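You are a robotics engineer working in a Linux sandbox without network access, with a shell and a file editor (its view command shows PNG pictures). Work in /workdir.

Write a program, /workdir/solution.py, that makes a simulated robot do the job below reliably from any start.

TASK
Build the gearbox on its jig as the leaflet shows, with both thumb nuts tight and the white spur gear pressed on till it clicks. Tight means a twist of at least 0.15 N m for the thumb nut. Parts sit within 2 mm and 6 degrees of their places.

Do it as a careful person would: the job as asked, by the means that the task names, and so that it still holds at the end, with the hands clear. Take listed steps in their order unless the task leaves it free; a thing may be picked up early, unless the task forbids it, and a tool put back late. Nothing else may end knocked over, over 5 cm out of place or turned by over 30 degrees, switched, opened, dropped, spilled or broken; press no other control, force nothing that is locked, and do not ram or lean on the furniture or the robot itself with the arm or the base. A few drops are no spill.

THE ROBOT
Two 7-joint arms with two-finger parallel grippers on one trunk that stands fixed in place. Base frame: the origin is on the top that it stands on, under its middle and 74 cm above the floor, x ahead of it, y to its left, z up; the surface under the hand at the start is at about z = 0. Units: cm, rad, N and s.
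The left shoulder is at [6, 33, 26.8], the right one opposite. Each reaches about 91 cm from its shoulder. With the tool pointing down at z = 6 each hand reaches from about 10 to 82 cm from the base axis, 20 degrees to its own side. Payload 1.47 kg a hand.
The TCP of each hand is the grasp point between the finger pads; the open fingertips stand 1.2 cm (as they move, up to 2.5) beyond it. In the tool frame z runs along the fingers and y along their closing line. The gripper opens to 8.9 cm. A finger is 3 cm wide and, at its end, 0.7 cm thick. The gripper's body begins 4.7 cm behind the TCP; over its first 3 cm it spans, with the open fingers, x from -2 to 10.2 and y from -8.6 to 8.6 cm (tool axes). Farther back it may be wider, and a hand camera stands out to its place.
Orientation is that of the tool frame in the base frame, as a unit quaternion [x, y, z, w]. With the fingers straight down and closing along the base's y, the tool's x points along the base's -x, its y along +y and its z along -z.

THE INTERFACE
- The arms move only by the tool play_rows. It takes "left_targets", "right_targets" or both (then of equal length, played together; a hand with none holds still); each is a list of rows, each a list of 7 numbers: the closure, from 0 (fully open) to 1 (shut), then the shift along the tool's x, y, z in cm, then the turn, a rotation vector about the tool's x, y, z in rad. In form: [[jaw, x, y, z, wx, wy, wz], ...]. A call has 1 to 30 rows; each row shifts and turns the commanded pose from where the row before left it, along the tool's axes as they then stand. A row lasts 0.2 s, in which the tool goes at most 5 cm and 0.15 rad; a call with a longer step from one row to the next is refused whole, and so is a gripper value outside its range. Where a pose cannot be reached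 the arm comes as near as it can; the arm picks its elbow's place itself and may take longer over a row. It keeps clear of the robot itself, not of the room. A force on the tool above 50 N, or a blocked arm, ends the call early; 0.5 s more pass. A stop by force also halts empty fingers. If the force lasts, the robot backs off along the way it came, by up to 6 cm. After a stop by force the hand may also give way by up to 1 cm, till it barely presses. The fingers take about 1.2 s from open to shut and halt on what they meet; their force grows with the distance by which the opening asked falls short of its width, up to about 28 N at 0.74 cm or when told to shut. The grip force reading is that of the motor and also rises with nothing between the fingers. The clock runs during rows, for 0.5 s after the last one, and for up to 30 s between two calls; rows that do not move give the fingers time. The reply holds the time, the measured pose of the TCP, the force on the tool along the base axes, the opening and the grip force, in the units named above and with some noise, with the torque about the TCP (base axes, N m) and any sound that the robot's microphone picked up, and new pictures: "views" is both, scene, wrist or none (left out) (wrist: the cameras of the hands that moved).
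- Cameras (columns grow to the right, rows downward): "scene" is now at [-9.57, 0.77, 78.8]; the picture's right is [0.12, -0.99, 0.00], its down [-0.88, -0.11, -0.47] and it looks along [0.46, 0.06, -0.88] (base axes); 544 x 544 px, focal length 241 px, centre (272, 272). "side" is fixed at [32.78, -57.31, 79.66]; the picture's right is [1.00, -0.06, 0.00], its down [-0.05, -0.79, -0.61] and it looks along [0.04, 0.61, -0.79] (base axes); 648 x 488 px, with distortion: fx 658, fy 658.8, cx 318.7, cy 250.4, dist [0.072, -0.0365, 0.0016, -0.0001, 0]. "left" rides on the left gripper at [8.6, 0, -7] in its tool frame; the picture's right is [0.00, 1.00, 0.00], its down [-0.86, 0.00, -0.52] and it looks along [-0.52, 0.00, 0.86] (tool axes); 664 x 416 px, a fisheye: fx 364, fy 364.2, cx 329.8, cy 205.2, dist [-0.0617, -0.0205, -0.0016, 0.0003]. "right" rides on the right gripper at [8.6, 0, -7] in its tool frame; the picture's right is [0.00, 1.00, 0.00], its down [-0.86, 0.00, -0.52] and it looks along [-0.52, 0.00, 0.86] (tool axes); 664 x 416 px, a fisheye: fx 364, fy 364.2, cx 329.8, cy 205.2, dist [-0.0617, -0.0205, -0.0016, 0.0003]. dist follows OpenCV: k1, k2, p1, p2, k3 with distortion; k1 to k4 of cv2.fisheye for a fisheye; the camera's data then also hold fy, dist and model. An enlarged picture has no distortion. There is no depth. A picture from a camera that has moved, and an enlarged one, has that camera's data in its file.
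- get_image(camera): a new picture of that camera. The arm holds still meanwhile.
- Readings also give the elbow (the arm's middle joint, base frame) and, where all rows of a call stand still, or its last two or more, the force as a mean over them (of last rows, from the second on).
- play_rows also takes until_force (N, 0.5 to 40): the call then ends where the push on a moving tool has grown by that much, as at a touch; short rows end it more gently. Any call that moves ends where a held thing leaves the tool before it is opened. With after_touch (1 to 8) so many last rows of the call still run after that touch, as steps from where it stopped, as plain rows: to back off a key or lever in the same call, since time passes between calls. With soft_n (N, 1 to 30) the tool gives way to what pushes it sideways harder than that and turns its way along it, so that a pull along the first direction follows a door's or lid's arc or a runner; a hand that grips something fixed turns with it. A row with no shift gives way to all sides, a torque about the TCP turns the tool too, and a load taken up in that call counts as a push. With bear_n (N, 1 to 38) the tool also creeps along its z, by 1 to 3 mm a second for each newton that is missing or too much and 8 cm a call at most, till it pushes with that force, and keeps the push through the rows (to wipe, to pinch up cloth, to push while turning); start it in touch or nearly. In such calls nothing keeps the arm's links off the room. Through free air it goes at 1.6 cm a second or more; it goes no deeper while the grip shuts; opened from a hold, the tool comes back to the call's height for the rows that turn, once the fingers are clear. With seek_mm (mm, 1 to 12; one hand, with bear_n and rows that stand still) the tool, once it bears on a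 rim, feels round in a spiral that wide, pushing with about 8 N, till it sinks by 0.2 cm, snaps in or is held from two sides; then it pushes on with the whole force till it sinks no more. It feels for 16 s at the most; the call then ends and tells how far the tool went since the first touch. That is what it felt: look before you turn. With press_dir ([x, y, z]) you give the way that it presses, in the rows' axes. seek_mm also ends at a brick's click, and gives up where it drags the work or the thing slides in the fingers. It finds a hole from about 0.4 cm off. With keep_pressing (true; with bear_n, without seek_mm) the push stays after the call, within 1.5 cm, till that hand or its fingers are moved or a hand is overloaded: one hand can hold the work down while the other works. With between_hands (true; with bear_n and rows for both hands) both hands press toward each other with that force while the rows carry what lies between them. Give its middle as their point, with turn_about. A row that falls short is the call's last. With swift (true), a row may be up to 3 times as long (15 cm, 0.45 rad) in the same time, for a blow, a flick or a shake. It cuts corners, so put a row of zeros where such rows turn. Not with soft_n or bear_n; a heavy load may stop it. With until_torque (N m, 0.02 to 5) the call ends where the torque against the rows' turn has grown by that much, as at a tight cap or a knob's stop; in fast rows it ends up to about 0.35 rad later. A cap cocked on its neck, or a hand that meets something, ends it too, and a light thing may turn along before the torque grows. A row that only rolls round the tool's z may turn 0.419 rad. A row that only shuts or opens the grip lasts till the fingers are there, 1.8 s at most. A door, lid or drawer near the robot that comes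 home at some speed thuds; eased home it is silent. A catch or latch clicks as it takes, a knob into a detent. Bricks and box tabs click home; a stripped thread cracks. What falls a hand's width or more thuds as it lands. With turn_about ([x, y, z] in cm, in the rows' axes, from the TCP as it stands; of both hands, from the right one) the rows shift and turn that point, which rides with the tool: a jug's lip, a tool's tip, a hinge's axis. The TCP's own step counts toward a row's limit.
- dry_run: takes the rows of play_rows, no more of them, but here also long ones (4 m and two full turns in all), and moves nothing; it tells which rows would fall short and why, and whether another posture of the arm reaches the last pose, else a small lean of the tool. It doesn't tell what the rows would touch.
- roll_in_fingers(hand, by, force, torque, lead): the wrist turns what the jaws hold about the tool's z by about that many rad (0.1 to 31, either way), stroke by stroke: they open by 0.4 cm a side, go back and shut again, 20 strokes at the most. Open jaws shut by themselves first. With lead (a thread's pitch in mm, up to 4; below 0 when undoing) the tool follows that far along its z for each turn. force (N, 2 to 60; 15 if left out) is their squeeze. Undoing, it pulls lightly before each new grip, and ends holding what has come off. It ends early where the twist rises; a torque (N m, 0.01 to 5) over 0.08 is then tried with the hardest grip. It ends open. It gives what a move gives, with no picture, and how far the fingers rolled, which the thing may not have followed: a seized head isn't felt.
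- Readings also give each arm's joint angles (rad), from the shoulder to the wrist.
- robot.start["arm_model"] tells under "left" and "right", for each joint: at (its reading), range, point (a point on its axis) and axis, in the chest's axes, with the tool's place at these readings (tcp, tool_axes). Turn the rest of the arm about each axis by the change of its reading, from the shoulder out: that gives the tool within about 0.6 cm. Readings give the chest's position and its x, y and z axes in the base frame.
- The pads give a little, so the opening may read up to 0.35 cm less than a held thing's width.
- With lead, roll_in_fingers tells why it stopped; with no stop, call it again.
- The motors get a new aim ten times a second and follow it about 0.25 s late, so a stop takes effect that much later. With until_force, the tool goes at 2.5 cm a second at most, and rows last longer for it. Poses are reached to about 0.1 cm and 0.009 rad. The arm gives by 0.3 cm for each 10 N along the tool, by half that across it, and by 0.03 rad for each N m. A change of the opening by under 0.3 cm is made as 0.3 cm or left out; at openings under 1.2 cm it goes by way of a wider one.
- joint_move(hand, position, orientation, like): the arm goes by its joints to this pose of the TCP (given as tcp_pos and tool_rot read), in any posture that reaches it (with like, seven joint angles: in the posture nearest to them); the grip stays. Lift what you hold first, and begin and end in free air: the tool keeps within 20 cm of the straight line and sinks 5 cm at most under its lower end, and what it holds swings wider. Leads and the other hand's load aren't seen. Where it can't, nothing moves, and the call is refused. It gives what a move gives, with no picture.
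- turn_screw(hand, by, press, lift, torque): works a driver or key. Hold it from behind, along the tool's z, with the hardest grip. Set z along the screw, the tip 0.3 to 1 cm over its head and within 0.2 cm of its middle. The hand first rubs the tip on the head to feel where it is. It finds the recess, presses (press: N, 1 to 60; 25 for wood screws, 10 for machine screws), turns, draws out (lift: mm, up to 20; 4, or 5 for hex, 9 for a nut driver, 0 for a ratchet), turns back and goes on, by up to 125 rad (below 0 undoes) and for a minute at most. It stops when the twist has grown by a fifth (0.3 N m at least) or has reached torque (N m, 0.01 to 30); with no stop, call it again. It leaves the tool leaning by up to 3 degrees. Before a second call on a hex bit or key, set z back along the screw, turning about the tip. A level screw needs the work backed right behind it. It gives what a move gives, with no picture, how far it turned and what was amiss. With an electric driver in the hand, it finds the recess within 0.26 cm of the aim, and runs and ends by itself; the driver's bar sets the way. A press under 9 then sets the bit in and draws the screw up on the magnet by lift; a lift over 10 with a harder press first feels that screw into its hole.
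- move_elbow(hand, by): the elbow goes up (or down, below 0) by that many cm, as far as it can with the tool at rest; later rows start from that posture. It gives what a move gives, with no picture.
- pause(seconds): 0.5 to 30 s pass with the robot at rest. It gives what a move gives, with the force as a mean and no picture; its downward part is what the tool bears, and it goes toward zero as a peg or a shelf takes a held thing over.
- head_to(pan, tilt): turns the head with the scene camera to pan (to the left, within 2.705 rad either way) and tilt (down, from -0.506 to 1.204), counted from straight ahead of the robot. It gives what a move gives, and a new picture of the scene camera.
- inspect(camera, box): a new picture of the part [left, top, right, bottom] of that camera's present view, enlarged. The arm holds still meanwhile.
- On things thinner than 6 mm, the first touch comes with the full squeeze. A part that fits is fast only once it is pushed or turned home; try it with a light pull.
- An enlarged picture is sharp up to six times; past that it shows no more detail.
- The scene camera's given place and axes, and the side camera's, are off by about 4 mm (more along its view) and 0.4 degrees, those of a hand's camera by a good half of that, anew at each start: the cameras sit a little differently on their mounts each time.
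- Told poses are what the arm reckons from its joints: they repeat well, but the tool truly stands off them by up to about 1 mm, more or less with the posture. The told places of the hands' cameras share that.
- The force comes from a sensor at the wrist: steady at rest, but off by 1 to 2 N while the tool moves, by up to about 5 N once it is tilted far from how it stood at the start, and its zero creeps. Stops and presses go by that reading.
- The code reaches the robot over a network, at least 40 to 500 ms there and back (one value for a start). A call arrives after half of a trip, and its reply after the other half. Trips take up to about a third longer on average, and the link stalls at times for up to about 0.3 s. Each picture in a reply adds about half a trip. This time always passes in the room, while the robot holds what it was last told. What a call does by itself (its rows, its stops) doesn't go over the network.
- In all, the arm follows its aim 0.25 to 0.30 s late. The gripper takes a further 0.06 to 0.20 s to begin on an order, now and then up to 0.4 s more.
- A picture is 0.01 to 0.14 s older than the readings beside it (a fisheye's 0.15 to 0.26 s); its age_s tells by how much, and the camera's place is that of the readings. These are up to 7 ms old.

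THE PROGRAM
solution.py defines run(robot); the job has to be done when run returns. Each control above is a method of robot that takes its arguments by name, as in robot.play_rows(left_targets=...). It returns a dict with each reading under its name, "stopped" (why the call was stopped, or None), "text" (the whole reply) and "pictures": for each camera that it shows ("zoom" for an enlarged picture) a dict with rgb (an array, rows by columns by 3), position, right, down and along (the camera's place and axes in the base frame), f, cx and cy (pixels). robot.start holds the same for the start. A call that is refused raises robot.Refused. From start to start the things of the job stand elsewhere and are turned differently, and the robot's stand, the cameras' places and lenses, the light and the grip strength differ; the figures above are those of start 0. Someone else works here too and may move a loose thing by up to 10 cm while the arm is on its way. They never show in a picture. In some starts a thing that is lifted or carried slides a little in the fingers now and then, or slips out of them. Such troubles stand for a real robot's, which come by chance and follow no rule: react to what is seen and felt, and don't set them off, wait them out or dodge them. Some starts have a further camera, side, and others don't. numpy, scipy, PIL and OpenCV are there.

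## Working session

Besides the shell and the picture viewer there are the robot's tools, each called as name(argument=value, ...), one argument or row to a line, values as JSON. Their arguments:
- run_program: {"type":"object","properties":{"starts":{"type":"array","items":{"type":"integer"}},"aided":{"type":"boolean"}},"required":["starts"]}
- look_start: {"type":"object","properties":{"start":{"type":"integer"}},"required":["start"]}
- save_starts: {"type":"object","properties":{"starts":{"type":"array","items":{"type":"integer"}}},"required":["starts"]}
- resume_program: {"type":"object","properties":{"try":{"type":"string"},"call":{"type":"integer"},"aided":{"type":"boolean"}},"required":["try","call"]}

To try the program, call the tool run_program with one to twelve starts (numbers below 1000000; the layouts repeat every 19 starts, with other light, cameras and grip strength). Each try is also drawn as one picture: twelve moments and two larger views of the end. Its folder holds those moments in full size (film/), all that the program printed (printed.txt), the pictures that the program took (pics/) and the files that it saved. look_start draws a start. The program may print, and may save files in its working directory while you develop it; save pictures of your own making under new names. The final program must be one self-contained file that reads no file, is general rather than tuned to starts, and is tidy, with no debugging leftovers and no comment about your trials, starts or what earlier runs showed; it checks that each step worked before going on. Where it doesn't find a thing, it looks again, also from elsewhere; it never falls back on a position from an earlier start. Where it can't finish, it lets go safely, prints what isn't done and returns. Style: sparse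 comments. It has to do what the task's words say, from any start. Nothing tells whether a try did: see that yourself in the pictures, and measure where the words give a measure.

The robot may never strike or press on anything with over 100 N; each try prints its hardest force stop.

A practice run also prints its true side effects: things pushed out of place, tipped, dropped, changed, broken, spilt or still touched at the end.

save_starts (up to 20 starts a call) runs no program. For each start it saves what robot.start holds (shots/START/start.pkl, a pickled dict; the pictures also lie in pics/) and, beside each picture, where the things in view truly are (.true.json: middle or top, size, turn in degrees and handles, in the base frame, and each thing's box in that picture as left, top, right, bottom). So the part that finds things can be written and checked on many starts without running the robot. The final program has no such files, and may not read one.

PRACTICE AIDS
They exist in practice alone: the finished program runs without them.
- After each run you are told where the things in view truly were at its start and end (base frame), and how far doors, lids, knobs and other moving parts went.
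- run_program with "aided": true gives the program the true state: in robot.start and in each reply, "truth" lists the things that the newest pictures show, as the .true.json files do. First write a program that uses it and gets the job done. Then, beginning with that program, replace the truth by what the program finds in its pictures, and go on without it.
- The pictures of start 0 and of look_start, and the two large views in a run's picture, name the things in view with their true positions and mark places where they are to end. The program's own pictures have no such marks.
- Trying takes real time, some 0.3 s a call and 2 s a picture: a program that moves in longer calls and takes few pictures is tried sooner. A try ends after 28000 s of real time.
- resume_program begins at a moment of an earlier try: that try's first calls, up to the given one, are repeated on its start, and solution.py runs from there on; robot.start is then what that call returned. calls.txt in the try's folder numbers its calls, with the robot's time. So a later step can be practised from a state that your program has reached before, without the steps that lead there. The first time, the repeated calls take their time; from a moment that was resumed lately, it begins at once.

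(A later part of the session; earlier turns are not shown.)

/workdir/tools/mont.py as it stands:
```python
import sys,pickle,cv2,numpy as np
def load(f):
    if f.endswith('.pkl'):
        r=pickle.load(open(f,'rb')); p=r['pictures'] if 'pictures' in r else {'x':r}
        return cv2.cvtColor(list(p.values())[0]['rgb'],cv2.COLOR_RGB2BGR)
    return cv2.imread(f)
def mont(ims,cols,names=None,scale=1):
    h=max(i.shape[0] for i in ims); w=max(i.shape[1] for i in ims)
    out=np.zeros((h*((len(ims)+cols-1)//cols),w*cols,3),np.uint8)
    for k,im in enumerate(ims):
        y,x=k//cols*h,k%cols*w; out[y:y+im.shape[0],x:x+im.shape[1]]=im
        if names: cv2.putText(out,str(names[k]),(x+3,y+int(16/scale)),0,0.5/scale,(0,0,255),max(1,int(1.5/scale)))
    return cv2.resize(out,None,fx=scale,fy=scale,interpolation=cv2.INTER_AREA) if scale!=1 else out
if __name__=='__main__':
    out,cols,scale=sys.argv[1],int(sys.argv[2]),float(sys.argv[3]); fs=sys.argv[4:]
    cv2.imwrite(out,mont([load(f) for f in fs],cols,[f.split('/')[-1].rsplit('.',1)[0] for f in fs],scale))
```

```bash
cd /workdir; cat src/d_parts.py
```

```text
# ---------------------------------------------------------------- what the things look like

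YELLOW, GREEN, BLUE, RED, GREY, WHITE, DARK, STEEL, PALE = range(9)


def ring(r, z, x=0.0, y=0.0, weight=1.0, pitch=0.2):
    """Edges are rows of place, direction and weight."""
    a = np.linspace(0, 2 * PI, max(12, int(2 * PI * r / pitch)), endpoint=False)
    return np.c_[r * heading(a) + [x, y, z], heading(a + PI / 2), np.full(len(a), weight)]


def edge(a, b, weight=1.0, pitch=0.3):
    a, b = np.array(a, float), np.array(b, float)
    n = int(norm(b - a) / pitch) + 1
    return np.c_[a + (np.arange(n)[:, None] + 0.5) / n * (b - a), np.tile(np.r_[unit(b - a), weight], (n, 1))]


def rectangle(x, y, z, corner=0.0, weight=1.0, pitch=0.5):
    a, b = x - corner, y - corner
    sides = [edge([s * x, -b, z], [s * x, b, z], weight, pitch) for s in (-1, 1)]
    sides += [edge([-a, s * y, z], [a, s * y, z], weight, pitch / 2) for s in (-1, 1)]
    if corner > 0.5:
        arcs = ring(corner, z, weight=weight, pitch=pitch / 2)[1:]
        arcs[:, :2] += np.sign(arcs[:, :2]) * [a, b]
        sides.append(arcs)
    return np.vstack(sides)


def around(edges, n):
    turns = rot(np.arange(n)[:, None] * 2 * PI / n * Z)
    return np.vstack([np.c_[edges[:, :3] @ R.T, edges[:, 3:6] @ R.T, edges[:, 6]] for R in turns])


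def teeth(n, tip, z0, z1, pitch=0.5):
    root, waist = tip - 0.325, tip - 0.17
    tooth = [edge([tip - 0.02, 0, z0 + 0.1], [tip - 0.02, 0, z1 - 0.1], 0.5, pitch)]
    for z in (z0, z1):
        for s in (-1, 1):
            tooth += [edge([root, s * 0.113, z], [waist, s * 0.105, z], 0.6), edge([waist, s * 0.11, z], [tip, s * 0.035, z])]
        tooth.append(np.r_[root * heading(PI / n) + z * Z, heading(PI / n + PI / 2), 1][None])
    return around(np.vstack(tooth), n)


def dots(colour, r, z, weight=1.0, n=10):
    """Paint is rows of place, colour and weight."""
    return np.c_[r * heading(np.arange(n) * 2 * PI / n) + z * Z, np.tile([colour, weight], (n, 1))]


def patch(colour, xs, ys, z, weight=1.0):
    return np.array([[x, y, z, colour, weight] for x in xs for y in ys])


def shaft_edges(top):
    rims = [ring(0.26, z) for z in (0, top)] + [ring(0.4, z) for z in (0.14, top - 0.14)]
    return np.vstack(rims + [ring(0.6, 2.88), ring(0.6, 0.62, weight=0.5)])


def leanings(*tilts):
    """Attitudes of a round thing: for each tilt (in degrees), evenly spread directions."""
    return [rot(np.radians(t) * heading(a)) for t in tilts
            for a in np.linspace(0, 2 * PI, max(1, int(20 * np.sin(np.radians(t)))), endpoint=False)]


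def turnings(span, step):
    return [rot(a * Z) for a in np.radians(np.arange(-span, span, step))]


class Kind:
    """A sort of thing in its own axes: z along its axis, the origin under its foot."""

    def __init__(self, name, solids, edges, paint, attitudes, halo=(), pattern=(), period=0.0, smooth=(), grain=0.14):
        self.name, self.solids, self.attitudes, self.grain = name, np.vstack(solids), attitudes, grain
        self.edges, self.paint = np.vstack(edges), np.vstack(paint)
        self.halo = np.vstack([np.zeros((0, 5)), *halo]) * [1, 1, 1, 1, -1]
        self.pattern, self.period = np.vstack([np.zeros((0, 7)), *pattern]), period
        self.smooth = self.solids[list(smooth)]
        self.height = (self.solids[:, 2] + self.solids[:, 5]).max()
        self.middle = self.height / 2 * Z
        self.size = norm(np.r_[self.edges, self.pattern][:, :3] - self.middle).max()
        self.round = not self.solids[:, :2].any() and np.allclose(self.solids[:, 3], self.solids[:, 6])

    def sides(self, eye):
        """The outlines of the smooth cylinders as seen from a point."""
        lines = [np.zeros((0, 7))]
        for x, y, z, r, _, half in self.smooth[:, :6]:
            to = eye[:2] - [x, y]
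            for s in (-1, 1) if norm(to) > 3 * r else ():
                at = r * heading(np.arctan2(to[1], to[0]) + s * np.arccos(r / norm(to))) + [x, y, z]
                lines.append(edge(at - (half - 0.1) * Z, at + (half - 0.1) * Z, 0.8, 0.2))
        return np.vstack(lines)

    def depth(self, R):
        """How far the thing reaches below its middle."""
        up, s = R[2], self.solids
        flat = (s[:, 3:5] - s[:, 6:7]) @ np.abs(up[:2]) + s[:, 6] * norm(up[:2])
        return (flat + s[:, 5] * abs(up[2]) - (s[:, :3] - self.middle) @ up).max()


def shafted_gear(name, colour, z0, z1, pinion=False):
    solids, edges = [drum(0.4, 0, 4.2), drum(0.61, 0.6, 2.9), drum(2.69, z0, z1)], [shaft_edges(4.2)]
    paint = [dots(colour, r, z) for r in (1.3, 2.2) for z in (z0, z1)] + [dots(colour, 2.69, (z0 + z1) / 2)]
    if pinion:
        solids.append(drum(1.19, 0.7, z0))
        edges.append(around(edge([1.18, 0, 0.8], [1.18, 0, z0 - 0.1], 0.6), 28))
        paint += [dots(colour, 1.19, 1.0, 2), dots(colour, 0.8, 0.7)]
    return Kind(name, solids, edges, paint,
                leanings(0, 19, 37, 55, 125, 143, 161, 180), [dots(colour, 2.95, z, n=16) for z in (z0 - 0.15, z1 + 0.15)],
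                [teeth(34, 2.7, z0, z1)], 2 * PI / 34, (0, 1), 0.17)


POCKETS, POSTS = (-3.6, 0.0, 3.6), (-7.6, 7.6)
JIG = Kind('jig', [block([0, 0, 0.4], [3.8, 10.8, 0.4], 0.3), block([0, 0, 1.85], [2.2, 8.8, 1.05], 0.8)]
           + [drum(r, 2.9, top, 0, y) for y in POSTS for r, top in ((0.58, 5.4), (0.3, 7.5))],
           [rectangle(2.2, 8.8, 2.87, 0.8), rectangle(3.8, 10.8, 0.75, 0.3, 0.4)] + [ring(1.21, 2.9, 0, y) for y in POCKETS]
           + [ring(0.2, 7.5, 0, y) for y in POSTS] + [ring(0.32, 0.99, x, y) for x in (-2.92, 2.92) for y in (-9.92, 9.92)],
           [patch(YELLOW, (-1.7, 1.7), np.linspace(-8, 8, 9), 2.9), patch(DARK, (-2, 0, 2), (-10, 10), 0.8, 2),
            patch(BLUE, [-3.2], (-1.4, 1.4), 0.8), patch(GREEN, [-3.2], (-5, -2.2), 0.8)],
           turnings(180, 4), smooth=(3, 5), grain=0.3)
PLATE = Kind('top plate', [block([0, 0, 0.45], [2.2, 8.8, 0.45], 0.8)],
             [rectangle(2.2, 8.8, z, 0.8) for z in (0.02, 0.88)] + [ring(1.14, 0.87, 0, y) for y in POCKETS]
             + [ring(0.67, 0, 0, y) for y in POCKETS] + [ring(0.34, z, 0, y) for y in POSTS for z in (0, 0.9)],
             [patch(YELLOW, (-1.7, 1.7), np.linspace(-8, 8, 9), z) for z in (0, 0.9)],
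             turnings(90, 4) + [R @ rot(PI * Y) for R in turnings(90, 4)],
             [patch(YELLOW, (-2.9, 2.9), np.linspace(-8, 8, 7), 0.45), patch(YELLOW, (-1, 1), (-9.5, 9.5), 0.45)], grain=0.25)
BEARING = Kind('bearing', [drum(1.1, 0, 0.7)],
               [ring(r, z, pitch=0.13) for r in (0.59, 0.91) for z in (0, 0.7)] + [ring(1.09, z, weight=0.5) for z in (0.05, 0.65)],
               [dots(RED, 0.75, z, n=14) for z in (0, 0.7)], leanings(0, 25, 50, 90), smooth=[0], grain=0.1)
NUT = Kind('thumb nut', [drum(0.98, 0, 1.2)],
           [ring(r, z, pitch=0.13) for r in (0.425, 0.94) for z in (0, 1.2)] + [ring(0.33, z, weight=0.5) for z in (0.02, 1.18)],
           [dots(YELLOW, 0.7, z) for z in (0, 1.2)], leanings(0, 25, 50, 90), [dots(YELLOW, 1.25, z, 0.7) for z in (0, 1.2)],
           smooth=[0], grain=0.11)
OUTPUT = shafted_gear('output gear', GREEN, 0.8, 1.6)
IDLER = shafted_gear('idler gear', BLUE, 1.75, 2.6, pinion=True)
INPUT = Kind('input gear', [drum(0.4, 0, 5.2), drum(0.61, 0.6, 2.9), drum(1.19, 1.7, 2.7)], [shaft_edges(5.2)],
             [dots(GREY, 0.75, z, 0.4) for z in (1.7, 2.7)] + [dots(STEEL, 0.4, z, 0.2) for z in (0.3, 3.4, 4.1, 4.8)]
             + [dots(STEEL, 0.61, 1.1, 0.3), dots(STEEL, 1.19, 2.2, 0.4)], leanings(0, 19, 37, 55, 72, 90, 108, 125, 143, 161, 180),
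             (), [teeth(14, 1.19, 1.7, 2.7, 0.17)], 2 * PI / 14, (0, 1), 0.12)
SPUR = Kind('spur gear', [drum(0.85, 0, 1.6), drum(2.36, 0, 0.6)],
            [ring(0.76, 1.6), ring(0.85, 1.5, weight=0.6), *(ring(2.15, z, weight=0.4) for z in (0, 0.6)),
             *(around(edge([2.17, 0, z], [2.35, 0, z], 0.4), 46) for z in (0, 0.6))],
            [dots(colour, r, z, weight, 4 if r < 0.5 else 10) for colour, weight in ((GREY, 0.7), (PALE, 0.3))
             for r, z in ((0.95, 0), (0.95, 0.6), (2.0, 0), (2.0, 0.6), (0.4, 1.6))],
            leanings(0, 19, 37, 143, 161, 180), [dots(PALE, 2.7, z, 0.7) for z in (0, 0.6)],
            [around(ring(0.385, z, 1.46), 6) for z in (0, 0.6)], PI / 3, [0], 0.15)
BLOCK = Kind('gear block', [block([0, 0, 0.6], [6.6, 6.6, 0.6])], [rectangle(6.6, 6.6, 1.2)],
             [patch(GREY, (-5.5, -2, 2, 5.5), (-5.5, -2, 2, 5.5), 1.2)], turnings(45, 5),
             [patch(GREY, (-7.6, 7.6), (-4, 0, 4), 0), patch(GREY, (-4, 0, 4), (-7.6, 7.6), 0)], grain=0.35)
BOARD_SHOULDERS = 1.32
BOARD = Kind('bearing board', [block([0, 0, 0.25], [4.2, 6.7, 0.25])] + [drum(0.75, 0, 1.25, x, y) for x in (-2.4, 2.4) for y in (-4.8, 0, 4.8)],
             [rectangle(4.2, 6.7, 0.5)], [patch(GREY, [0], np.linspace(-6, 6, 7), 0.5), patch(GREY, (-3.3, 3.3), (-2.4, 2.4), 0.5)],
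             turnings(90, 5), [patch(GREY, (-5.2, 5.2), (-4, 0, 4), 0), patch(GREY, (-2, 2), (-7.7, 7.7), 0)], grain=0.35)
SLOPE = rot(0.48 * Y)
LEAFLET = Kind('leaflet', [block(SLOPE @ [0.3, 0, 14.85], [14.85, 21, 0.3], 0, SLOPE @ rot(PI / 2 * Y)), block([15.5, 0, 11], [4, 21, 11])],
               [edge(SLOPE @ a, SLOPE @ b, pitch=1) for a, b in
                [([0, -21, z], [0, 21, z]) for z in (0, 29.7)] + [([0, y, 0], [0, y, 29.7]) for y in (-21, 21)]],
               [np.c_[SLOPE[:, 2] * z + y * Y[None], WHITE, 1] for z in (1, 8, 15, 22, 28) for y in np.linspace(-20, 20, 9)], [],
               [patch(WHITE, [-2], np.linspace(-18, 18, 9), 0), patch(WHITE, [3], (-24, 24), 5), patch(WHITE, [8], (-24, 24), 14)])


class Thing:
    def __init__(self, kind, p, R=np.eye(3), score=0.0):
        self.kind, self.p, self.R, self.score = kind, np.array(p, float), R, score

    @property
    def middle(self):
        return self.p + self.R @ self.kind.middle

    @property
    def axis(self):
        return self.R[:, 2]

    def solids(self):
        return moved(self.kind.solids, self.p, self.R)

    def shifted(self, shift, turn=np.zeros(3), spin=0.0):
        R = rot(turn) @ self.R @ rot(spin * Z)
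        return Thing(self.kind, self.middle + shift - R @ self.kind.middle, R, self.score)

    def carried(self, p, R):
        return Thing(self.kind, p + R @ self.p, R @ self.R, self.score)

    def relative(self, p, R):
        return Thing(self.kind, (self.p - p) @ R, R.T @ self.R, self.score)

    def levelled(self):
        """The thing set upright, if it nearly is."""
        return self.shifted(0, np.cross(self.axis, Z)) if tilt_of(self.axis) < (0.06 if self.kind.round else 0.12) else self

    def features(self, view, cover=None):
        """The edges that a camera sees, which of them spin with the thing, and its paint; in its own axes."""
        kind, eye = self.kind, (view.eye - self.p) @ self.R
        edges = np.vstack([kind.pattern, kind.edges, kind.sides(eye)])
        halo = kind.halo[~hidden(kind.halo[:, :3], 2 * kind.halo[:, :3] - eye, kind.solids, -0.15)]
        paint = np.r_[kind.paint, halo]
        if kind is INPUT:  # Bare steel looks grey only where it mirrors the ceiling.
            paint = paint[distance(paint[:, :3] + 0.1 * self.R[2], kind.solids) > 0.07]
        points = np.r_[edges[:, :3], paint[:, :3]]
        seen = ~hidden(points, eye, kind.solids)
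        if cover is not None:
            seen &= view.sees(points @ self.R.T + self.p, cover)
        spins = np.arange(len(edges)) < len(kind.pattern)
        edges[spins & (edges[:, 5] == 0), 6] *= np.clip((unit(eye - kind.middle)[2] / 0.75) ** 2, 0.1, 1)
        return edges[seen[:len(edges)]], spins[seen[:len(edges)]], paint[seen[len(edges):]]

    def sunk(self, solids):
        """How deep the thing is inside some solids, on average."""
        balls = self.balls()
        return np.maximum(balls[:, 3] - distance(balls[:, :3], solids), 0).mean()

    def balls(self):
        """Balls that fill the thing, to keep it clear of others."""
        balls = []
        for x, y, z, hx, hy, hz, r in self.kind.solids[:, :7]:
            if hy <= hz:
                balls.append(chain([x, y, z - hz + hx], [x, y, z + hz - hx], int(hz / hx) + 1, hx))
            elif hx == hy:
                balls.append(np.c_[ring(hx - hz, z, pitch=2 * hz)[:, :3], np.full(len(ring(hx - hz, z, pitch=2 * hz)), hz)])
            else:
                balls += [chain([s * (hx - hz), hz - hy, z], [s * (hx - hz), hy - hz, z], 13, hz) for s in (-1, 1)]
        balls = np.vstack(balls)
        return np.c_[balls[:, :3] @ self.R.T + self.p, balls[:, 3]]
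```

```bash
cd /workdir; grep -n '!!\|MOUNT' runs/039_start101/log.txt | cut -c1-220; echo; grep -n '!!\|MOUNT' runs/039_start117/log.txt | cut -c1-220
```

```text
46:> MOUNT lower output bearing
90:> MOUNT lower idler bearing
132:> MOUNT lower input bearing
174:> MOUNT output gear
211:> MOUNT idler gear
253:> MOUNT input gear
292:> MOUNT top plate
331:> MOUNT upper output bearing
374:> MOUNT upper idler bearing
417:> MOUNT upper input bearing
461:> MOUNT right thumb nut
483:!! right thumb nut: the thumb nut slipped out
516:> MOUNT right thumb nut
565:> MOUNT left thumb nut
598:!! left thumb nut: the thumb nut had to be set down
601:> MOUNT left thumb nut
650:!! left thumb nut: the thumb nut is not in its place
674:!! left thumb nut: the thumb nut is not in its place
698:!! left thumb nut: the thumb nut is not in its place

44:> MOUNT lower output bearing
89:> MOUNT lower idler bearing
133:> MOUNT lower input bearing
176:> MOUNT output gear
213:> MOUNT idler gear
252:> MOUNT input gear
285:!! input gear: the input gear is not where it was
288:> MOUNT input gear
302:!! input gear: the input gear is not where it was
305:> MOUNT input gear
335:!! input gear: the input gear is not where it was
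338:> MOUNT input gear
354:!! input gear: the input gear is not where it was
357:> MOUNT input gear
373:!! input gear: the input gear is not where it was
376:> MOUNT input gear
464:> MOUNT top plate
504:> MOUNT upper output bearing
536:!! upper output bearing: the bearing had to be set down
539:> MOUNT upper output bearing
582:> MOUNT upper idler bearing
628:> MOUNT upper input bearing
672:> MOUNT right thumb nut
718:> MOUNT left thumb nut
766:> MOUNT spur gear
```

```bash
cd /workdir; W=230 tools/lg 039_start101 461 700 | cut -c1-230 | head -190
```

```text
> MOUNT right thumb nut
> take thumb[23.59 -6.42 0.78] t11 s1.34
 plan_grasp: right 0.91 hold 0 open 3.4 direct 1 pitch 0.00 tilt 0.20
 [269] t574 jm r [27.64 1.99 13.16]
 [270] t576 jm r [24.76 -5.74 9.98]
 pic271 locate: thumb[23.45 -6.38 0.59] t1 s0.77 TRUE d[0.05 0.02 -0.01] t0
 plan_grasp: right 0.62 hold 0 open 3.4 direct 1 pitch 0.00 tilt 0.00
 [272] t579 r [24.76 -5.72 10.] f [0.1 -0.6 -0.3] w 3.38 
 [273] t580 jm r [23.45 -6.38 9.48]
 pic274 sharpen: thumb[23.44 -6.37 0.59] t1 s0.83 TRUE d[0.04 0.03 -0.01] t0
> close [23.44 -6.36 2.81]
 [275] t587 r [23.43 -6.38 2.89] f [0. -0.7 -0.2] w 3.38 {uf4.5}
 [276] t588 r [23.42 -6.38 2.9] f [-0.1 -0.7 0.3] w 2.01 
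 [277] t591 r [23.42 -6.47 5.84] f [-0.1 -0.8 -0.5] w 2.01 {uf12}
 [278] t592 r [23.43 -6.43 9.92] f [0.1 -0.5 -0.7] w 2.01 
> insert thumb nut
 pic279 check_hold: in tool [0.02 0.02 2.92] axis [-0.01 -0.01 -1.] s0.83 TRUE d[0.06 -0.03 0.] t0
 [280] t594 jm r [29.46 -1.55 12.3]
 [281] t595 pause r [27.26 -3.14 11.65] f [0. -0.6 -0.3] w 0.0 {seconds: 0.6}
!! right thumb nut: the thumb nut slipped out
> recover
 [282] t596 r [27.26 -3.14 11.65] f [0.1 -0.5 -0.3] w 0.0 
> search_near thumb[27.27 -3.15 9.33] t0 s0.83
> glance [27.27 -3.15 0.]
 [283] t598 jm r [23.98 2.55 17.72]
 pic284 absorb: gear [30,-19,0.6:1.47 42,-33,0.6:1.21] beari[17,16,0.6:1.47 41,-34,0.6:1.15] top p[] idler[] outpu[] spur [29,-23,2.0:1.12 25,-12,3.6:0.63] beari[] thumb[15,-14,0.6:1.34 17,3,0.9:1.04] input[] unseen 187
> survey
 [285] t605 jm r [33.69 -2.74 32.81]
 [286] t607 jm r [36.64 -13.81 47.41]
 [287] t608 jm r [30.8 -25.59 59.16]
 [288] t610 jm r [17.67 -32.99 66.13]
 pic289 pic290 pic291 pic292 pic293 pic294 pic295 pic296 pic297 pic298 absorb: gear [30,-19,0.6:1.47 42,-33,0.6:1.21] beari[17,16,0.6:1.47 41,-34,0.6:1.15] top p[] idler[] outpu[] spur [29,-23,2.0:1.13 23,-29,1.0:0.60] beari[] thu
 survey: err [0.46 0.87 0.]
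> make_good
 [299] t628 jm r [38.78 -15.38 46.56]
 [300] t630 jm r [30.79 -1.2 16.1]
> in_place thumb nut
 pic301 assembly: d [0.06 -0.01 -0.01] yaw 0.0003
 height_on_seat: inf thumb[29.51 -1.47 7.54] t14 s0.15 TRUE d[12.71 -3.97 6.54] t90
 make_good: False
> MOUNT right thumb nut
> take thumb[15.42 -14.38 0.77] t11 s1.33
 plan_grasp: right 1.56 hold 0 open 3.4 direct 1 pitch 0.20 tilt 0.18
 plan_grasp: left 1.51 hold 0 open 3.4 direct 1 pitch 0.00 tilt 0.19
 [302] t652 jm r [22.25 -6.87 14.17]
 [303] t653 jm r [16.37 -13.42 9.97]
 pic304 locate: thumb[15.34 -14.17 0.09] t7 s0.52 TRUE d[0.34 0.13 -0.51] t0
 [305] t657 jm r [14.75 -13.2 9.97]
 pic306 locate: thumb[14.98 -14.16 0.74] t2 s0.80 TRUE d[-0.02 0.14 0.14] t0
 plan_grasp: right 1.25 hold 0 open 3.4 direct 1 pitch 0.20 tilt 0.20
 plan_grasp: left 1.45 hold 0 open 3.4 direct 1 pitch 0.00 tilt 0.00
 [307] t676 r [14.79 -13.25 9.93] f [-0.4 -0.8 -0.4] w 3.38 
 [308] t679 jm r [15.44 -13.41 9.69]
 pic309 sharpen: thumb[15.04 -14.3 0.57] t1 s0.85 TRUE d[0.04 -0. -0.03] t0
> close [15.24 -13.93 2.77]
 [310] t685 r [15.28 -14.03 2.8] f [-0.3 -0.9 -0.4] w 3.38 {uf4.5}
 [311] t687 r [15.28 -14.02 2.81] f [-0.3 -0.9 0.] w 2.01 
 [312] t689 r [15.23 -13.95 5.77] f [-0.3 -0.9 -0.9] w 2.01 {uf12}
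 [313] t690 r [15.29 -14.02 9.88] f [-0.2 -0.7 -0.5] w 2.01 
> insert thumb nut
 pic314 check_hold: in tool [0.22 0.02 2.85] axis [-0.21 0. -0.98] s0.81 TRUE d[0.03 -0.04 -0.05] t0
 [315] t693 jm r [29.47 -1.19 12.21]
 [316] t694 r [29.53 -1.18 11.53] f [-0.4 -1. -0.7] w 2.01 {uf5}
 pic317 check_hold: in tool [0.22 0.01 2.85] axis [-0.21 0. -0.98] s0.80 TRUE d[0.05 0.03 -0.1] t0
 assembly: d [0.05 0. -0.] yaw 0.0008
 line_up: goal [29.52 -1.15 9.13]
 [318] t695 r [29.52 -1.19 10.93] f [-0.2 -1. -0.7] w 2.01 {uf5}
 [319] t699 r [29.53 -1.18 9.76] f [-0.6 -0.9 -0.1] w 2.01 {uf3.5} STOP13
 [320] t700 pause r [29.53 -1.18 9.76] f [-0.4 -1. -0.2] w 2.01 {seconds: 0.6}
 insert: True
 [321] t701 r [29.53 -1.18 9.75] f [-0.3 -1.1 -0.4] w 2.96 
 [322] t702 r [29.53 -1.18 9.75] f [-0.4 -1. -0.3] w 2.96 
 [323] t703 r [29.55 -1.26 10.73] f [-0.3 -0.9 -0.7] w 2.96 
 [324] t705 jm r [29.49 -1.55 10.67]
 pic325 assembly: d [0.04 0.04 0.01] yaw 0.0007
 [326] t707 r [29.54 -1.49 9.66] f [-0.2 -1.1 -0.4] w 2.96 {uf4.5}
 [327] t769 roll_ r [29.52 -1.64 9.42] f [-0.1 -1.3 -0.4] w 2.96 {by: 25, force: 15, torque: 0.2, lead: 1.0} fingers rolled: 19.024 strokes: 7
 [328] t830 roll_ r [29.48 -1.6 9.25] f [-0.1 -1.1 -0.4] w 2.96 {by: 25, force: 15, torque: 0.2, lead: 1.0} fingers rolled: 15.708 strokes: 6
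 [329] t862 roll_ r [29.49 -1.58 9.14] f [0. -1.1 -0.3] w 3.0 {by: 25, force: 15, torque: 0.2, lead: 1.0} fingers rolled: 3.176 strokes: 4 the twist at the wrist rose to the torque asked for
 tighten: True
 [330] t864 r [29.5 -1.55 10.64] f [-0.1 -1.1 -0.5] w 3.0 
 [331] t865 r [29.46 -1.52 15.48] f [0. -1. -0.4] w 3.0 
 mount: DONE
> MOUNT left thumb nut
> take thumb[17.03 2.47 0.93] t23 s1.08
 plan_grasp: right 1.07 hold 0 open 3.4 direct 1 pitch 0.20 tilt 0.20
 plan_grasp: left 1.65 hold 0 open 3.4 direct 1 pitch 0.20 tilt 0.21
 [332] t875 jm r [17.03 3.82 10.13]
 pic333 locate: thumb[16.69 2.65 0.94] t90 s0.76 TRUE d[-0.11 0.15 -0.06] t90
 plan_grasp: right 6.74 hold 0 open 3.4 direct 0 pitch 1.60 tilt 0.11
 plan_grasp: left 7.23 hold 0 open 3.4 direct 0 pitch 1.30 tilt 0.29
 [334] t882 r [17.03 3.91 10.14] f [0.1 -1.1 -0.4] w 3.38 
 [335] t884 jm r [17.62 2.71 9.72]
 pic336 sharpen: thumb[16.74 2.5 0.71] t90 s0.72 TRUE d[-0.06 0. -0.29] t90
> close [17.56 2.79 2.9]
 [337] t890 r [17.56 2.85 2.88] f [0. -0.9 -0.1] w 3.38 {uf4.5}
 [338] t892 r [17.55 2.85 2.86] f [0. -1. -0.2] w 1.98 
 [339] t894 r [17.56 2.85 5.91] f [-0.1 -1. -0.4] w 1.98 {uf12}
 [340] t896 r [17.56 2.82 10.] f [0. -0.8 -0.6] w 1.98 
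> insert thumb nut
 pic341 check_hold: in tool [-1.29 0.02 2.03] axis [1. -0. -0.04] s0.79 TRUE d[0.01 -0.06 -0.06] t90
 insert: False
> put_down
 pic342 check_hold: in tool [-1.29 0.02 2.03] axis [1. -0. -0.04] s0.79 TRUE d[0.01 -0.06 -0.06] t90
 [343] t898 jm r [17.54 2.85 13.02]
 [344] t902 jm r [17.94 -11.3 12.73]
 [345] t903 jm r [17.94 -11.3 9.73]
 [346] t910 r [17.89 -11.25 2.81] f [-0.1 -0.9 0.4] w 1.98 {uf3} STOP28
 [347] t911 pause r [17.88 -11.25 2.81] f [0. -0.9 0.3] w 1.98 {seconds: 0.6}
 [348] t912 r [17.88 -11.25 2.81] f [-0.2 -0.9 0.1] w 2.96 
 [349] t914 r [19.56 -12.18 4.32] f [-0.4 -1. -0.2] w 2.96 
 [350] t915 r [19.5 -12.16 9.65] f [-0.3 -0.9 -0.2] w 2.96 
!! left thumb nut: the thumb nut had to be set down
> recover
 [351] t916 r [19.51 -12.15 9.64] f [-0.3 -0.9 -0.1] w 2.96 
> MOUNT left thumb nut
> take thumb[16.92 -10.68 1.01] t37 s2.00
 plan_grasp: right 1.61 hold 0 open 3.4 direct 1 pitch 0.40 tilt 0.28
 plan_grasp: left 2.01 hold 0 open 3.4 direct 1 pitch 0.40 tilt 0.25
 [352] t931 jm r [16.81 -11.52 10.52]
 [353] t932 jm r [16.25 -9.51 13.2]
 [354] t933 jm r [16.25 -9.51 10.21]
 pic355 locate: thumb[17.55 -11.09 0.56] t1 s0.80 TRUE d[0.05 0.01 -0.04] t180
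 plan_grasp: right 1.11 hold 0 open 3.4 direct 1 pitch 0.00 tilt 0.00
 plan_grasp: left 1.42 hold 0 open 3.4 direct 1 pitch 0.00 tilt 0.00
 [356] t946 r [16.3 -9.48 10.26] f [-0.1 -1.2 0.] w 3.34 
 [357] t948 jm r [17.54 -11.07 9.48]
 pic358 sharpen: thumb[17.57 -11.12 0.53] t1 s0.84 TRUE d[0.07 -0.02 -0.07] t180
> close [17.58 -11.1 2.79]
 [359] t955 r [17.63 -11.06 2.81] f [0.1 -1. 0.3] w 3.34 {uf4.5}
 [360] t956 r [17.63 -11.06 2.8] f [0. -1.1 0.2] w 2.01 
 [361] t959 r [17.59 -11.1 5.84] f [-0.2 -1.1 -0.4] w 2.01 {uf12}
 [362] t960 r [17.61 -11.08 9.89] f [0.2 -1. -0.4] w 2.01 
> insert thumb nut
 pic363 check_hold: in tool [-0.06 0.02 2.85] axis [-0.01 -0. -1.] s0.85 TRUE d[-0.01 -0.04 -0.06] t180
 [364] t964 jm r [29.55 13.73 12.25]
 [365] t965 r [29.49 13.73 11.56] f [0. -1.2 -0.3] w 2.01 {uf5}
 pic366 check_hold: in tool [-0.07 0.02 2.85] axis [-0. 0. -1.] s0.84 TRUE d[0.05 -0.05 -0.09] t180
 assembly: d [0.01 0.02 0.] yaw 0.0014
 line_up: goal [29.55 13.74 9.15]
 [367] t967 r [29.5 13.7 10.97] f [0. -1.2 -0.4] w 2.01 {uf5}
 [368] t972 r [29.49 13.71 9.14] f [-0.1 -1.6 0.5] w 2.01 {uf3.5} STOP20
 [369] t973 pause r [29.5 13.72 9.14] f [0. -1.4 0.1] w 2.01 {seconds: 0.6}
 insert: True
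 [370] t974 r [29.5 13.72 9.14] f [0.2 -1.2 0.] w 3.0 
 [371] t975 r [29.5 13.72 9.14] f [0.1 -1.4 0.] w 3.0 
 [372] t976 r [29.59 13.8 10.47] f [-0.1 -1.3 -0.1] w 3.0 
 [373] t978 jm r [29.53 13.65 10.67]
 pic374 assembly: d [0. 0.01 0.01] yaw 0.0001
 [375] t979 r [29.55 13.6 9.66] f [0. -1.2 -0.1] w 3.0 {uf4.5}
 [376] t1041 roll_ r [29.56 13.59 9.64] f [0. -1. -0.3] w 3.08 {by: 25, force: 15, torque: 0.2, lead: 1.0} fingers rolled: 18.5 strokes: 7
 [377] t1101 roll_ r [29.56 13.53 9.63] f [-0.3 -1.3 -0.3] w 2.96 {by: 25, force: 15, torque: 0.2, lead: 1.0} fingers rolled: 15.708 strokes: 6
 [378] t1161 roll_ r [29.44 13.6 9.71] f [-0.2 -1.2 -0.5] w 2.96 {by: 25, force: 15, torque: 0.2, lead: 1.0} fingers rolled: 15.533 strokes: 6
 [379] t1226 roll_ r [29.45 13.51 9.63] f [-0.4 -1.1 -0.5] w 2.96 {by: 25, force: 15, torque: 0.2, lead: 1.0} fingers rolled: 15.708 strokes: 6
 [380] t1286 roll_ r [29.5 13.59 9.72] f [-0.2 -1.3 -0.7] w 3.0 {by: 25, force: 15, torque: 0.2, lead: 1.0} fingers rolled: 15.708 strokes: 6
 [381] t1350 roll_ r [29.73 13.58 10.06] f [-0.1 -1.6 -0.7] w 0.0 {by: 25, force: 15, torque: 0.2, lead: 1.0} fingers rolled: 12.566 strokes: 5 the grip shut on nothing
 tighten: False
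 [382] t1352 r [29.84 13.63 11.55] f [-0.1 -1.3 -0.8] w 0.0 
 [383] t1353 r [29.81 13.61 15.49] f [-0.2 -1.2 -0.8] w 0.0 
!! left thumb nut: the thumb nut is not in its place
> recover
 [384] t1354 r [29.82 13.62 15.46] f [-0.1 -1.5 -0.7] w 0.0 
> make_good
 [385] t1355 jm r [29.53 15. 16.1]
> in_place thumb nut
 pic386 assembly: d [-0.02 0.05 0.] yaw 0.0011
 height_on_seat: 0.03 thumb[29.5 13.86 7.18] t3 s0.65 TRUE d[0. 0.26 0.28] t180
 [387] t1357 r [29.51 15.02 16.13] f [-0.1 -1.6 -0.7] w 3.0 
 [388] t1358 r [29.5 15.02 16.13] f [-0.1 -1.4 -0.6] w 3.0 
 [389] t1359 jm r [29.53 13.65 10.51]
 pic390 assembly: d [-0.04 -0.01 -0.01] yaw 0.0003
 [391] t1361 r [29.51 13.69 9.1] f [-0.1 -1.5 -0.9] w 3.0 {uf4.5}
 [392] t1422 roll_ r [29.57 13.59 9.12] f [-0.2 -1.3 -0.4] w 3.08 {by: 25, force: 15, torque: 0.2, lead: 1.0} fingers rolled: 19.024 strokes: 7
 [393] t1482 roll_ r [29.57 13.54 9.23] f [0.1 -1.6 -0.5] w 2.96 {by: 25, force: 15, torque: 0.2, lead: 1.0} fingers rolled: 15.708 strokes: 6
 [394] t1543 roll_ r [29.52 13.52 9.44] f [-0.2 -1.8 -0.8] w 2.96 {by: 25, force: 15, torque: 0.2, lead: 1.0} fingers rolled: 15.533 strokes: 6
 [395] t1603 roll_ r [29.55 13.57 9.49] f [-0.1 -1.5 -0.6] w 2.96 {by: 25, force: 15, torque: 0.2, lead: 1.0} fingers rolled: 15.708 strokes: 6
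 [396] t1663 roll_ r [29.49 13.58 9.58] f [0. -1.2 -0.8] w 2.96 {by: 25, force: 15, torque: 0.2, lead: 1.0} fingers rolled: 15.708 strokes: 6
 [397] t1723 roll_ r [29.51 13.61 9.56] f [-0.2 -1.3 -0.7] w 2.96 {by: 25, force: 15, torque: 0.2, lead: 1.0} fingers rolled: 15.708 strokes: 6
 tighten: False
 [398] t1724 r [29.49 13.59 11.04] f [-0.2 -1.3 -0.8] w 2.96 
 [399] t1726 r [29.51 13.58 15.46] f [-0.1 -1.4 -0.8] w 2.96 
!! left thumb nut: the thumb nut is not in its place
> recover
 [400] t1726 r [29.51 13.57 15.43] f [-0.1 -1.3 -0.7] w 2.96 
> make_good
 [401] t1728 jm r [29.53 12.3 16.1]
> in_place thumb nut
 pic402 assembly: d [-0.07 -0.06 0.] yaw 0.0005
 height_on_seat: -0.06 thumb[29.46 13.33 7.13] t2 s0.63 TRUE d[-0.04 -0.27 0.23] t180
 [403] t1729 r [29.53 12.37 16.13] f [0. -1.3 -0.5] w 2.96 
```

```bash
cd /workdir; cat tools/pics.py; python3 tools/pics.py 3 1.0 039_start101:274,309,279,358,355,363
```

```text
import pickle,glob,cv2,sys,numpy as np
sys.path.insert(0,'/workdir/tools')
from mont import mont
def getpic(f):
    d=pickle.load(open(f,'rb')); d['pic']['rgb']=cv2.imdecode(d['pic']['rgb'],1); d['file']=f; return d
def pics(run,tag=None,cam=None):
    out=[]
    for f in sorted(glob.glob('/workdir/runs/%s/p[0-9]*.pkl'%run)):
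        d=pickle.load(open(f,'rb'))
        if (tag is None or tag in d['tag']) and (cam is None or d['cam'] in cam): out.append(getpic(f))
    return out
def bgr(d): return np.ascontiguousarray(d['pic']['rgb'][...,::-1])
def label(d): return d['file'].split('/')[-2][4:].replace('start','s')+' '+d['file'][-8:-4].lstrip('0')
if __name__=='__main__':
    cols,scale=int(sys.argv[1]),float(sys.argv[2]); D=[]
    for a in sys.argv[3:]:
        run,sel=a.split(':')
        D+=[getpic('/workdir/runs/%s/p%04d.pkl'%(run,int(n))) for n in sel.split(',')] if sel[0].isdigit() else pics(run,sel)
    cv2.imwrite('/workdir/view/a.png',mont([bgr(d) for d in D],cols,[label(d) for d in D],scale))
```

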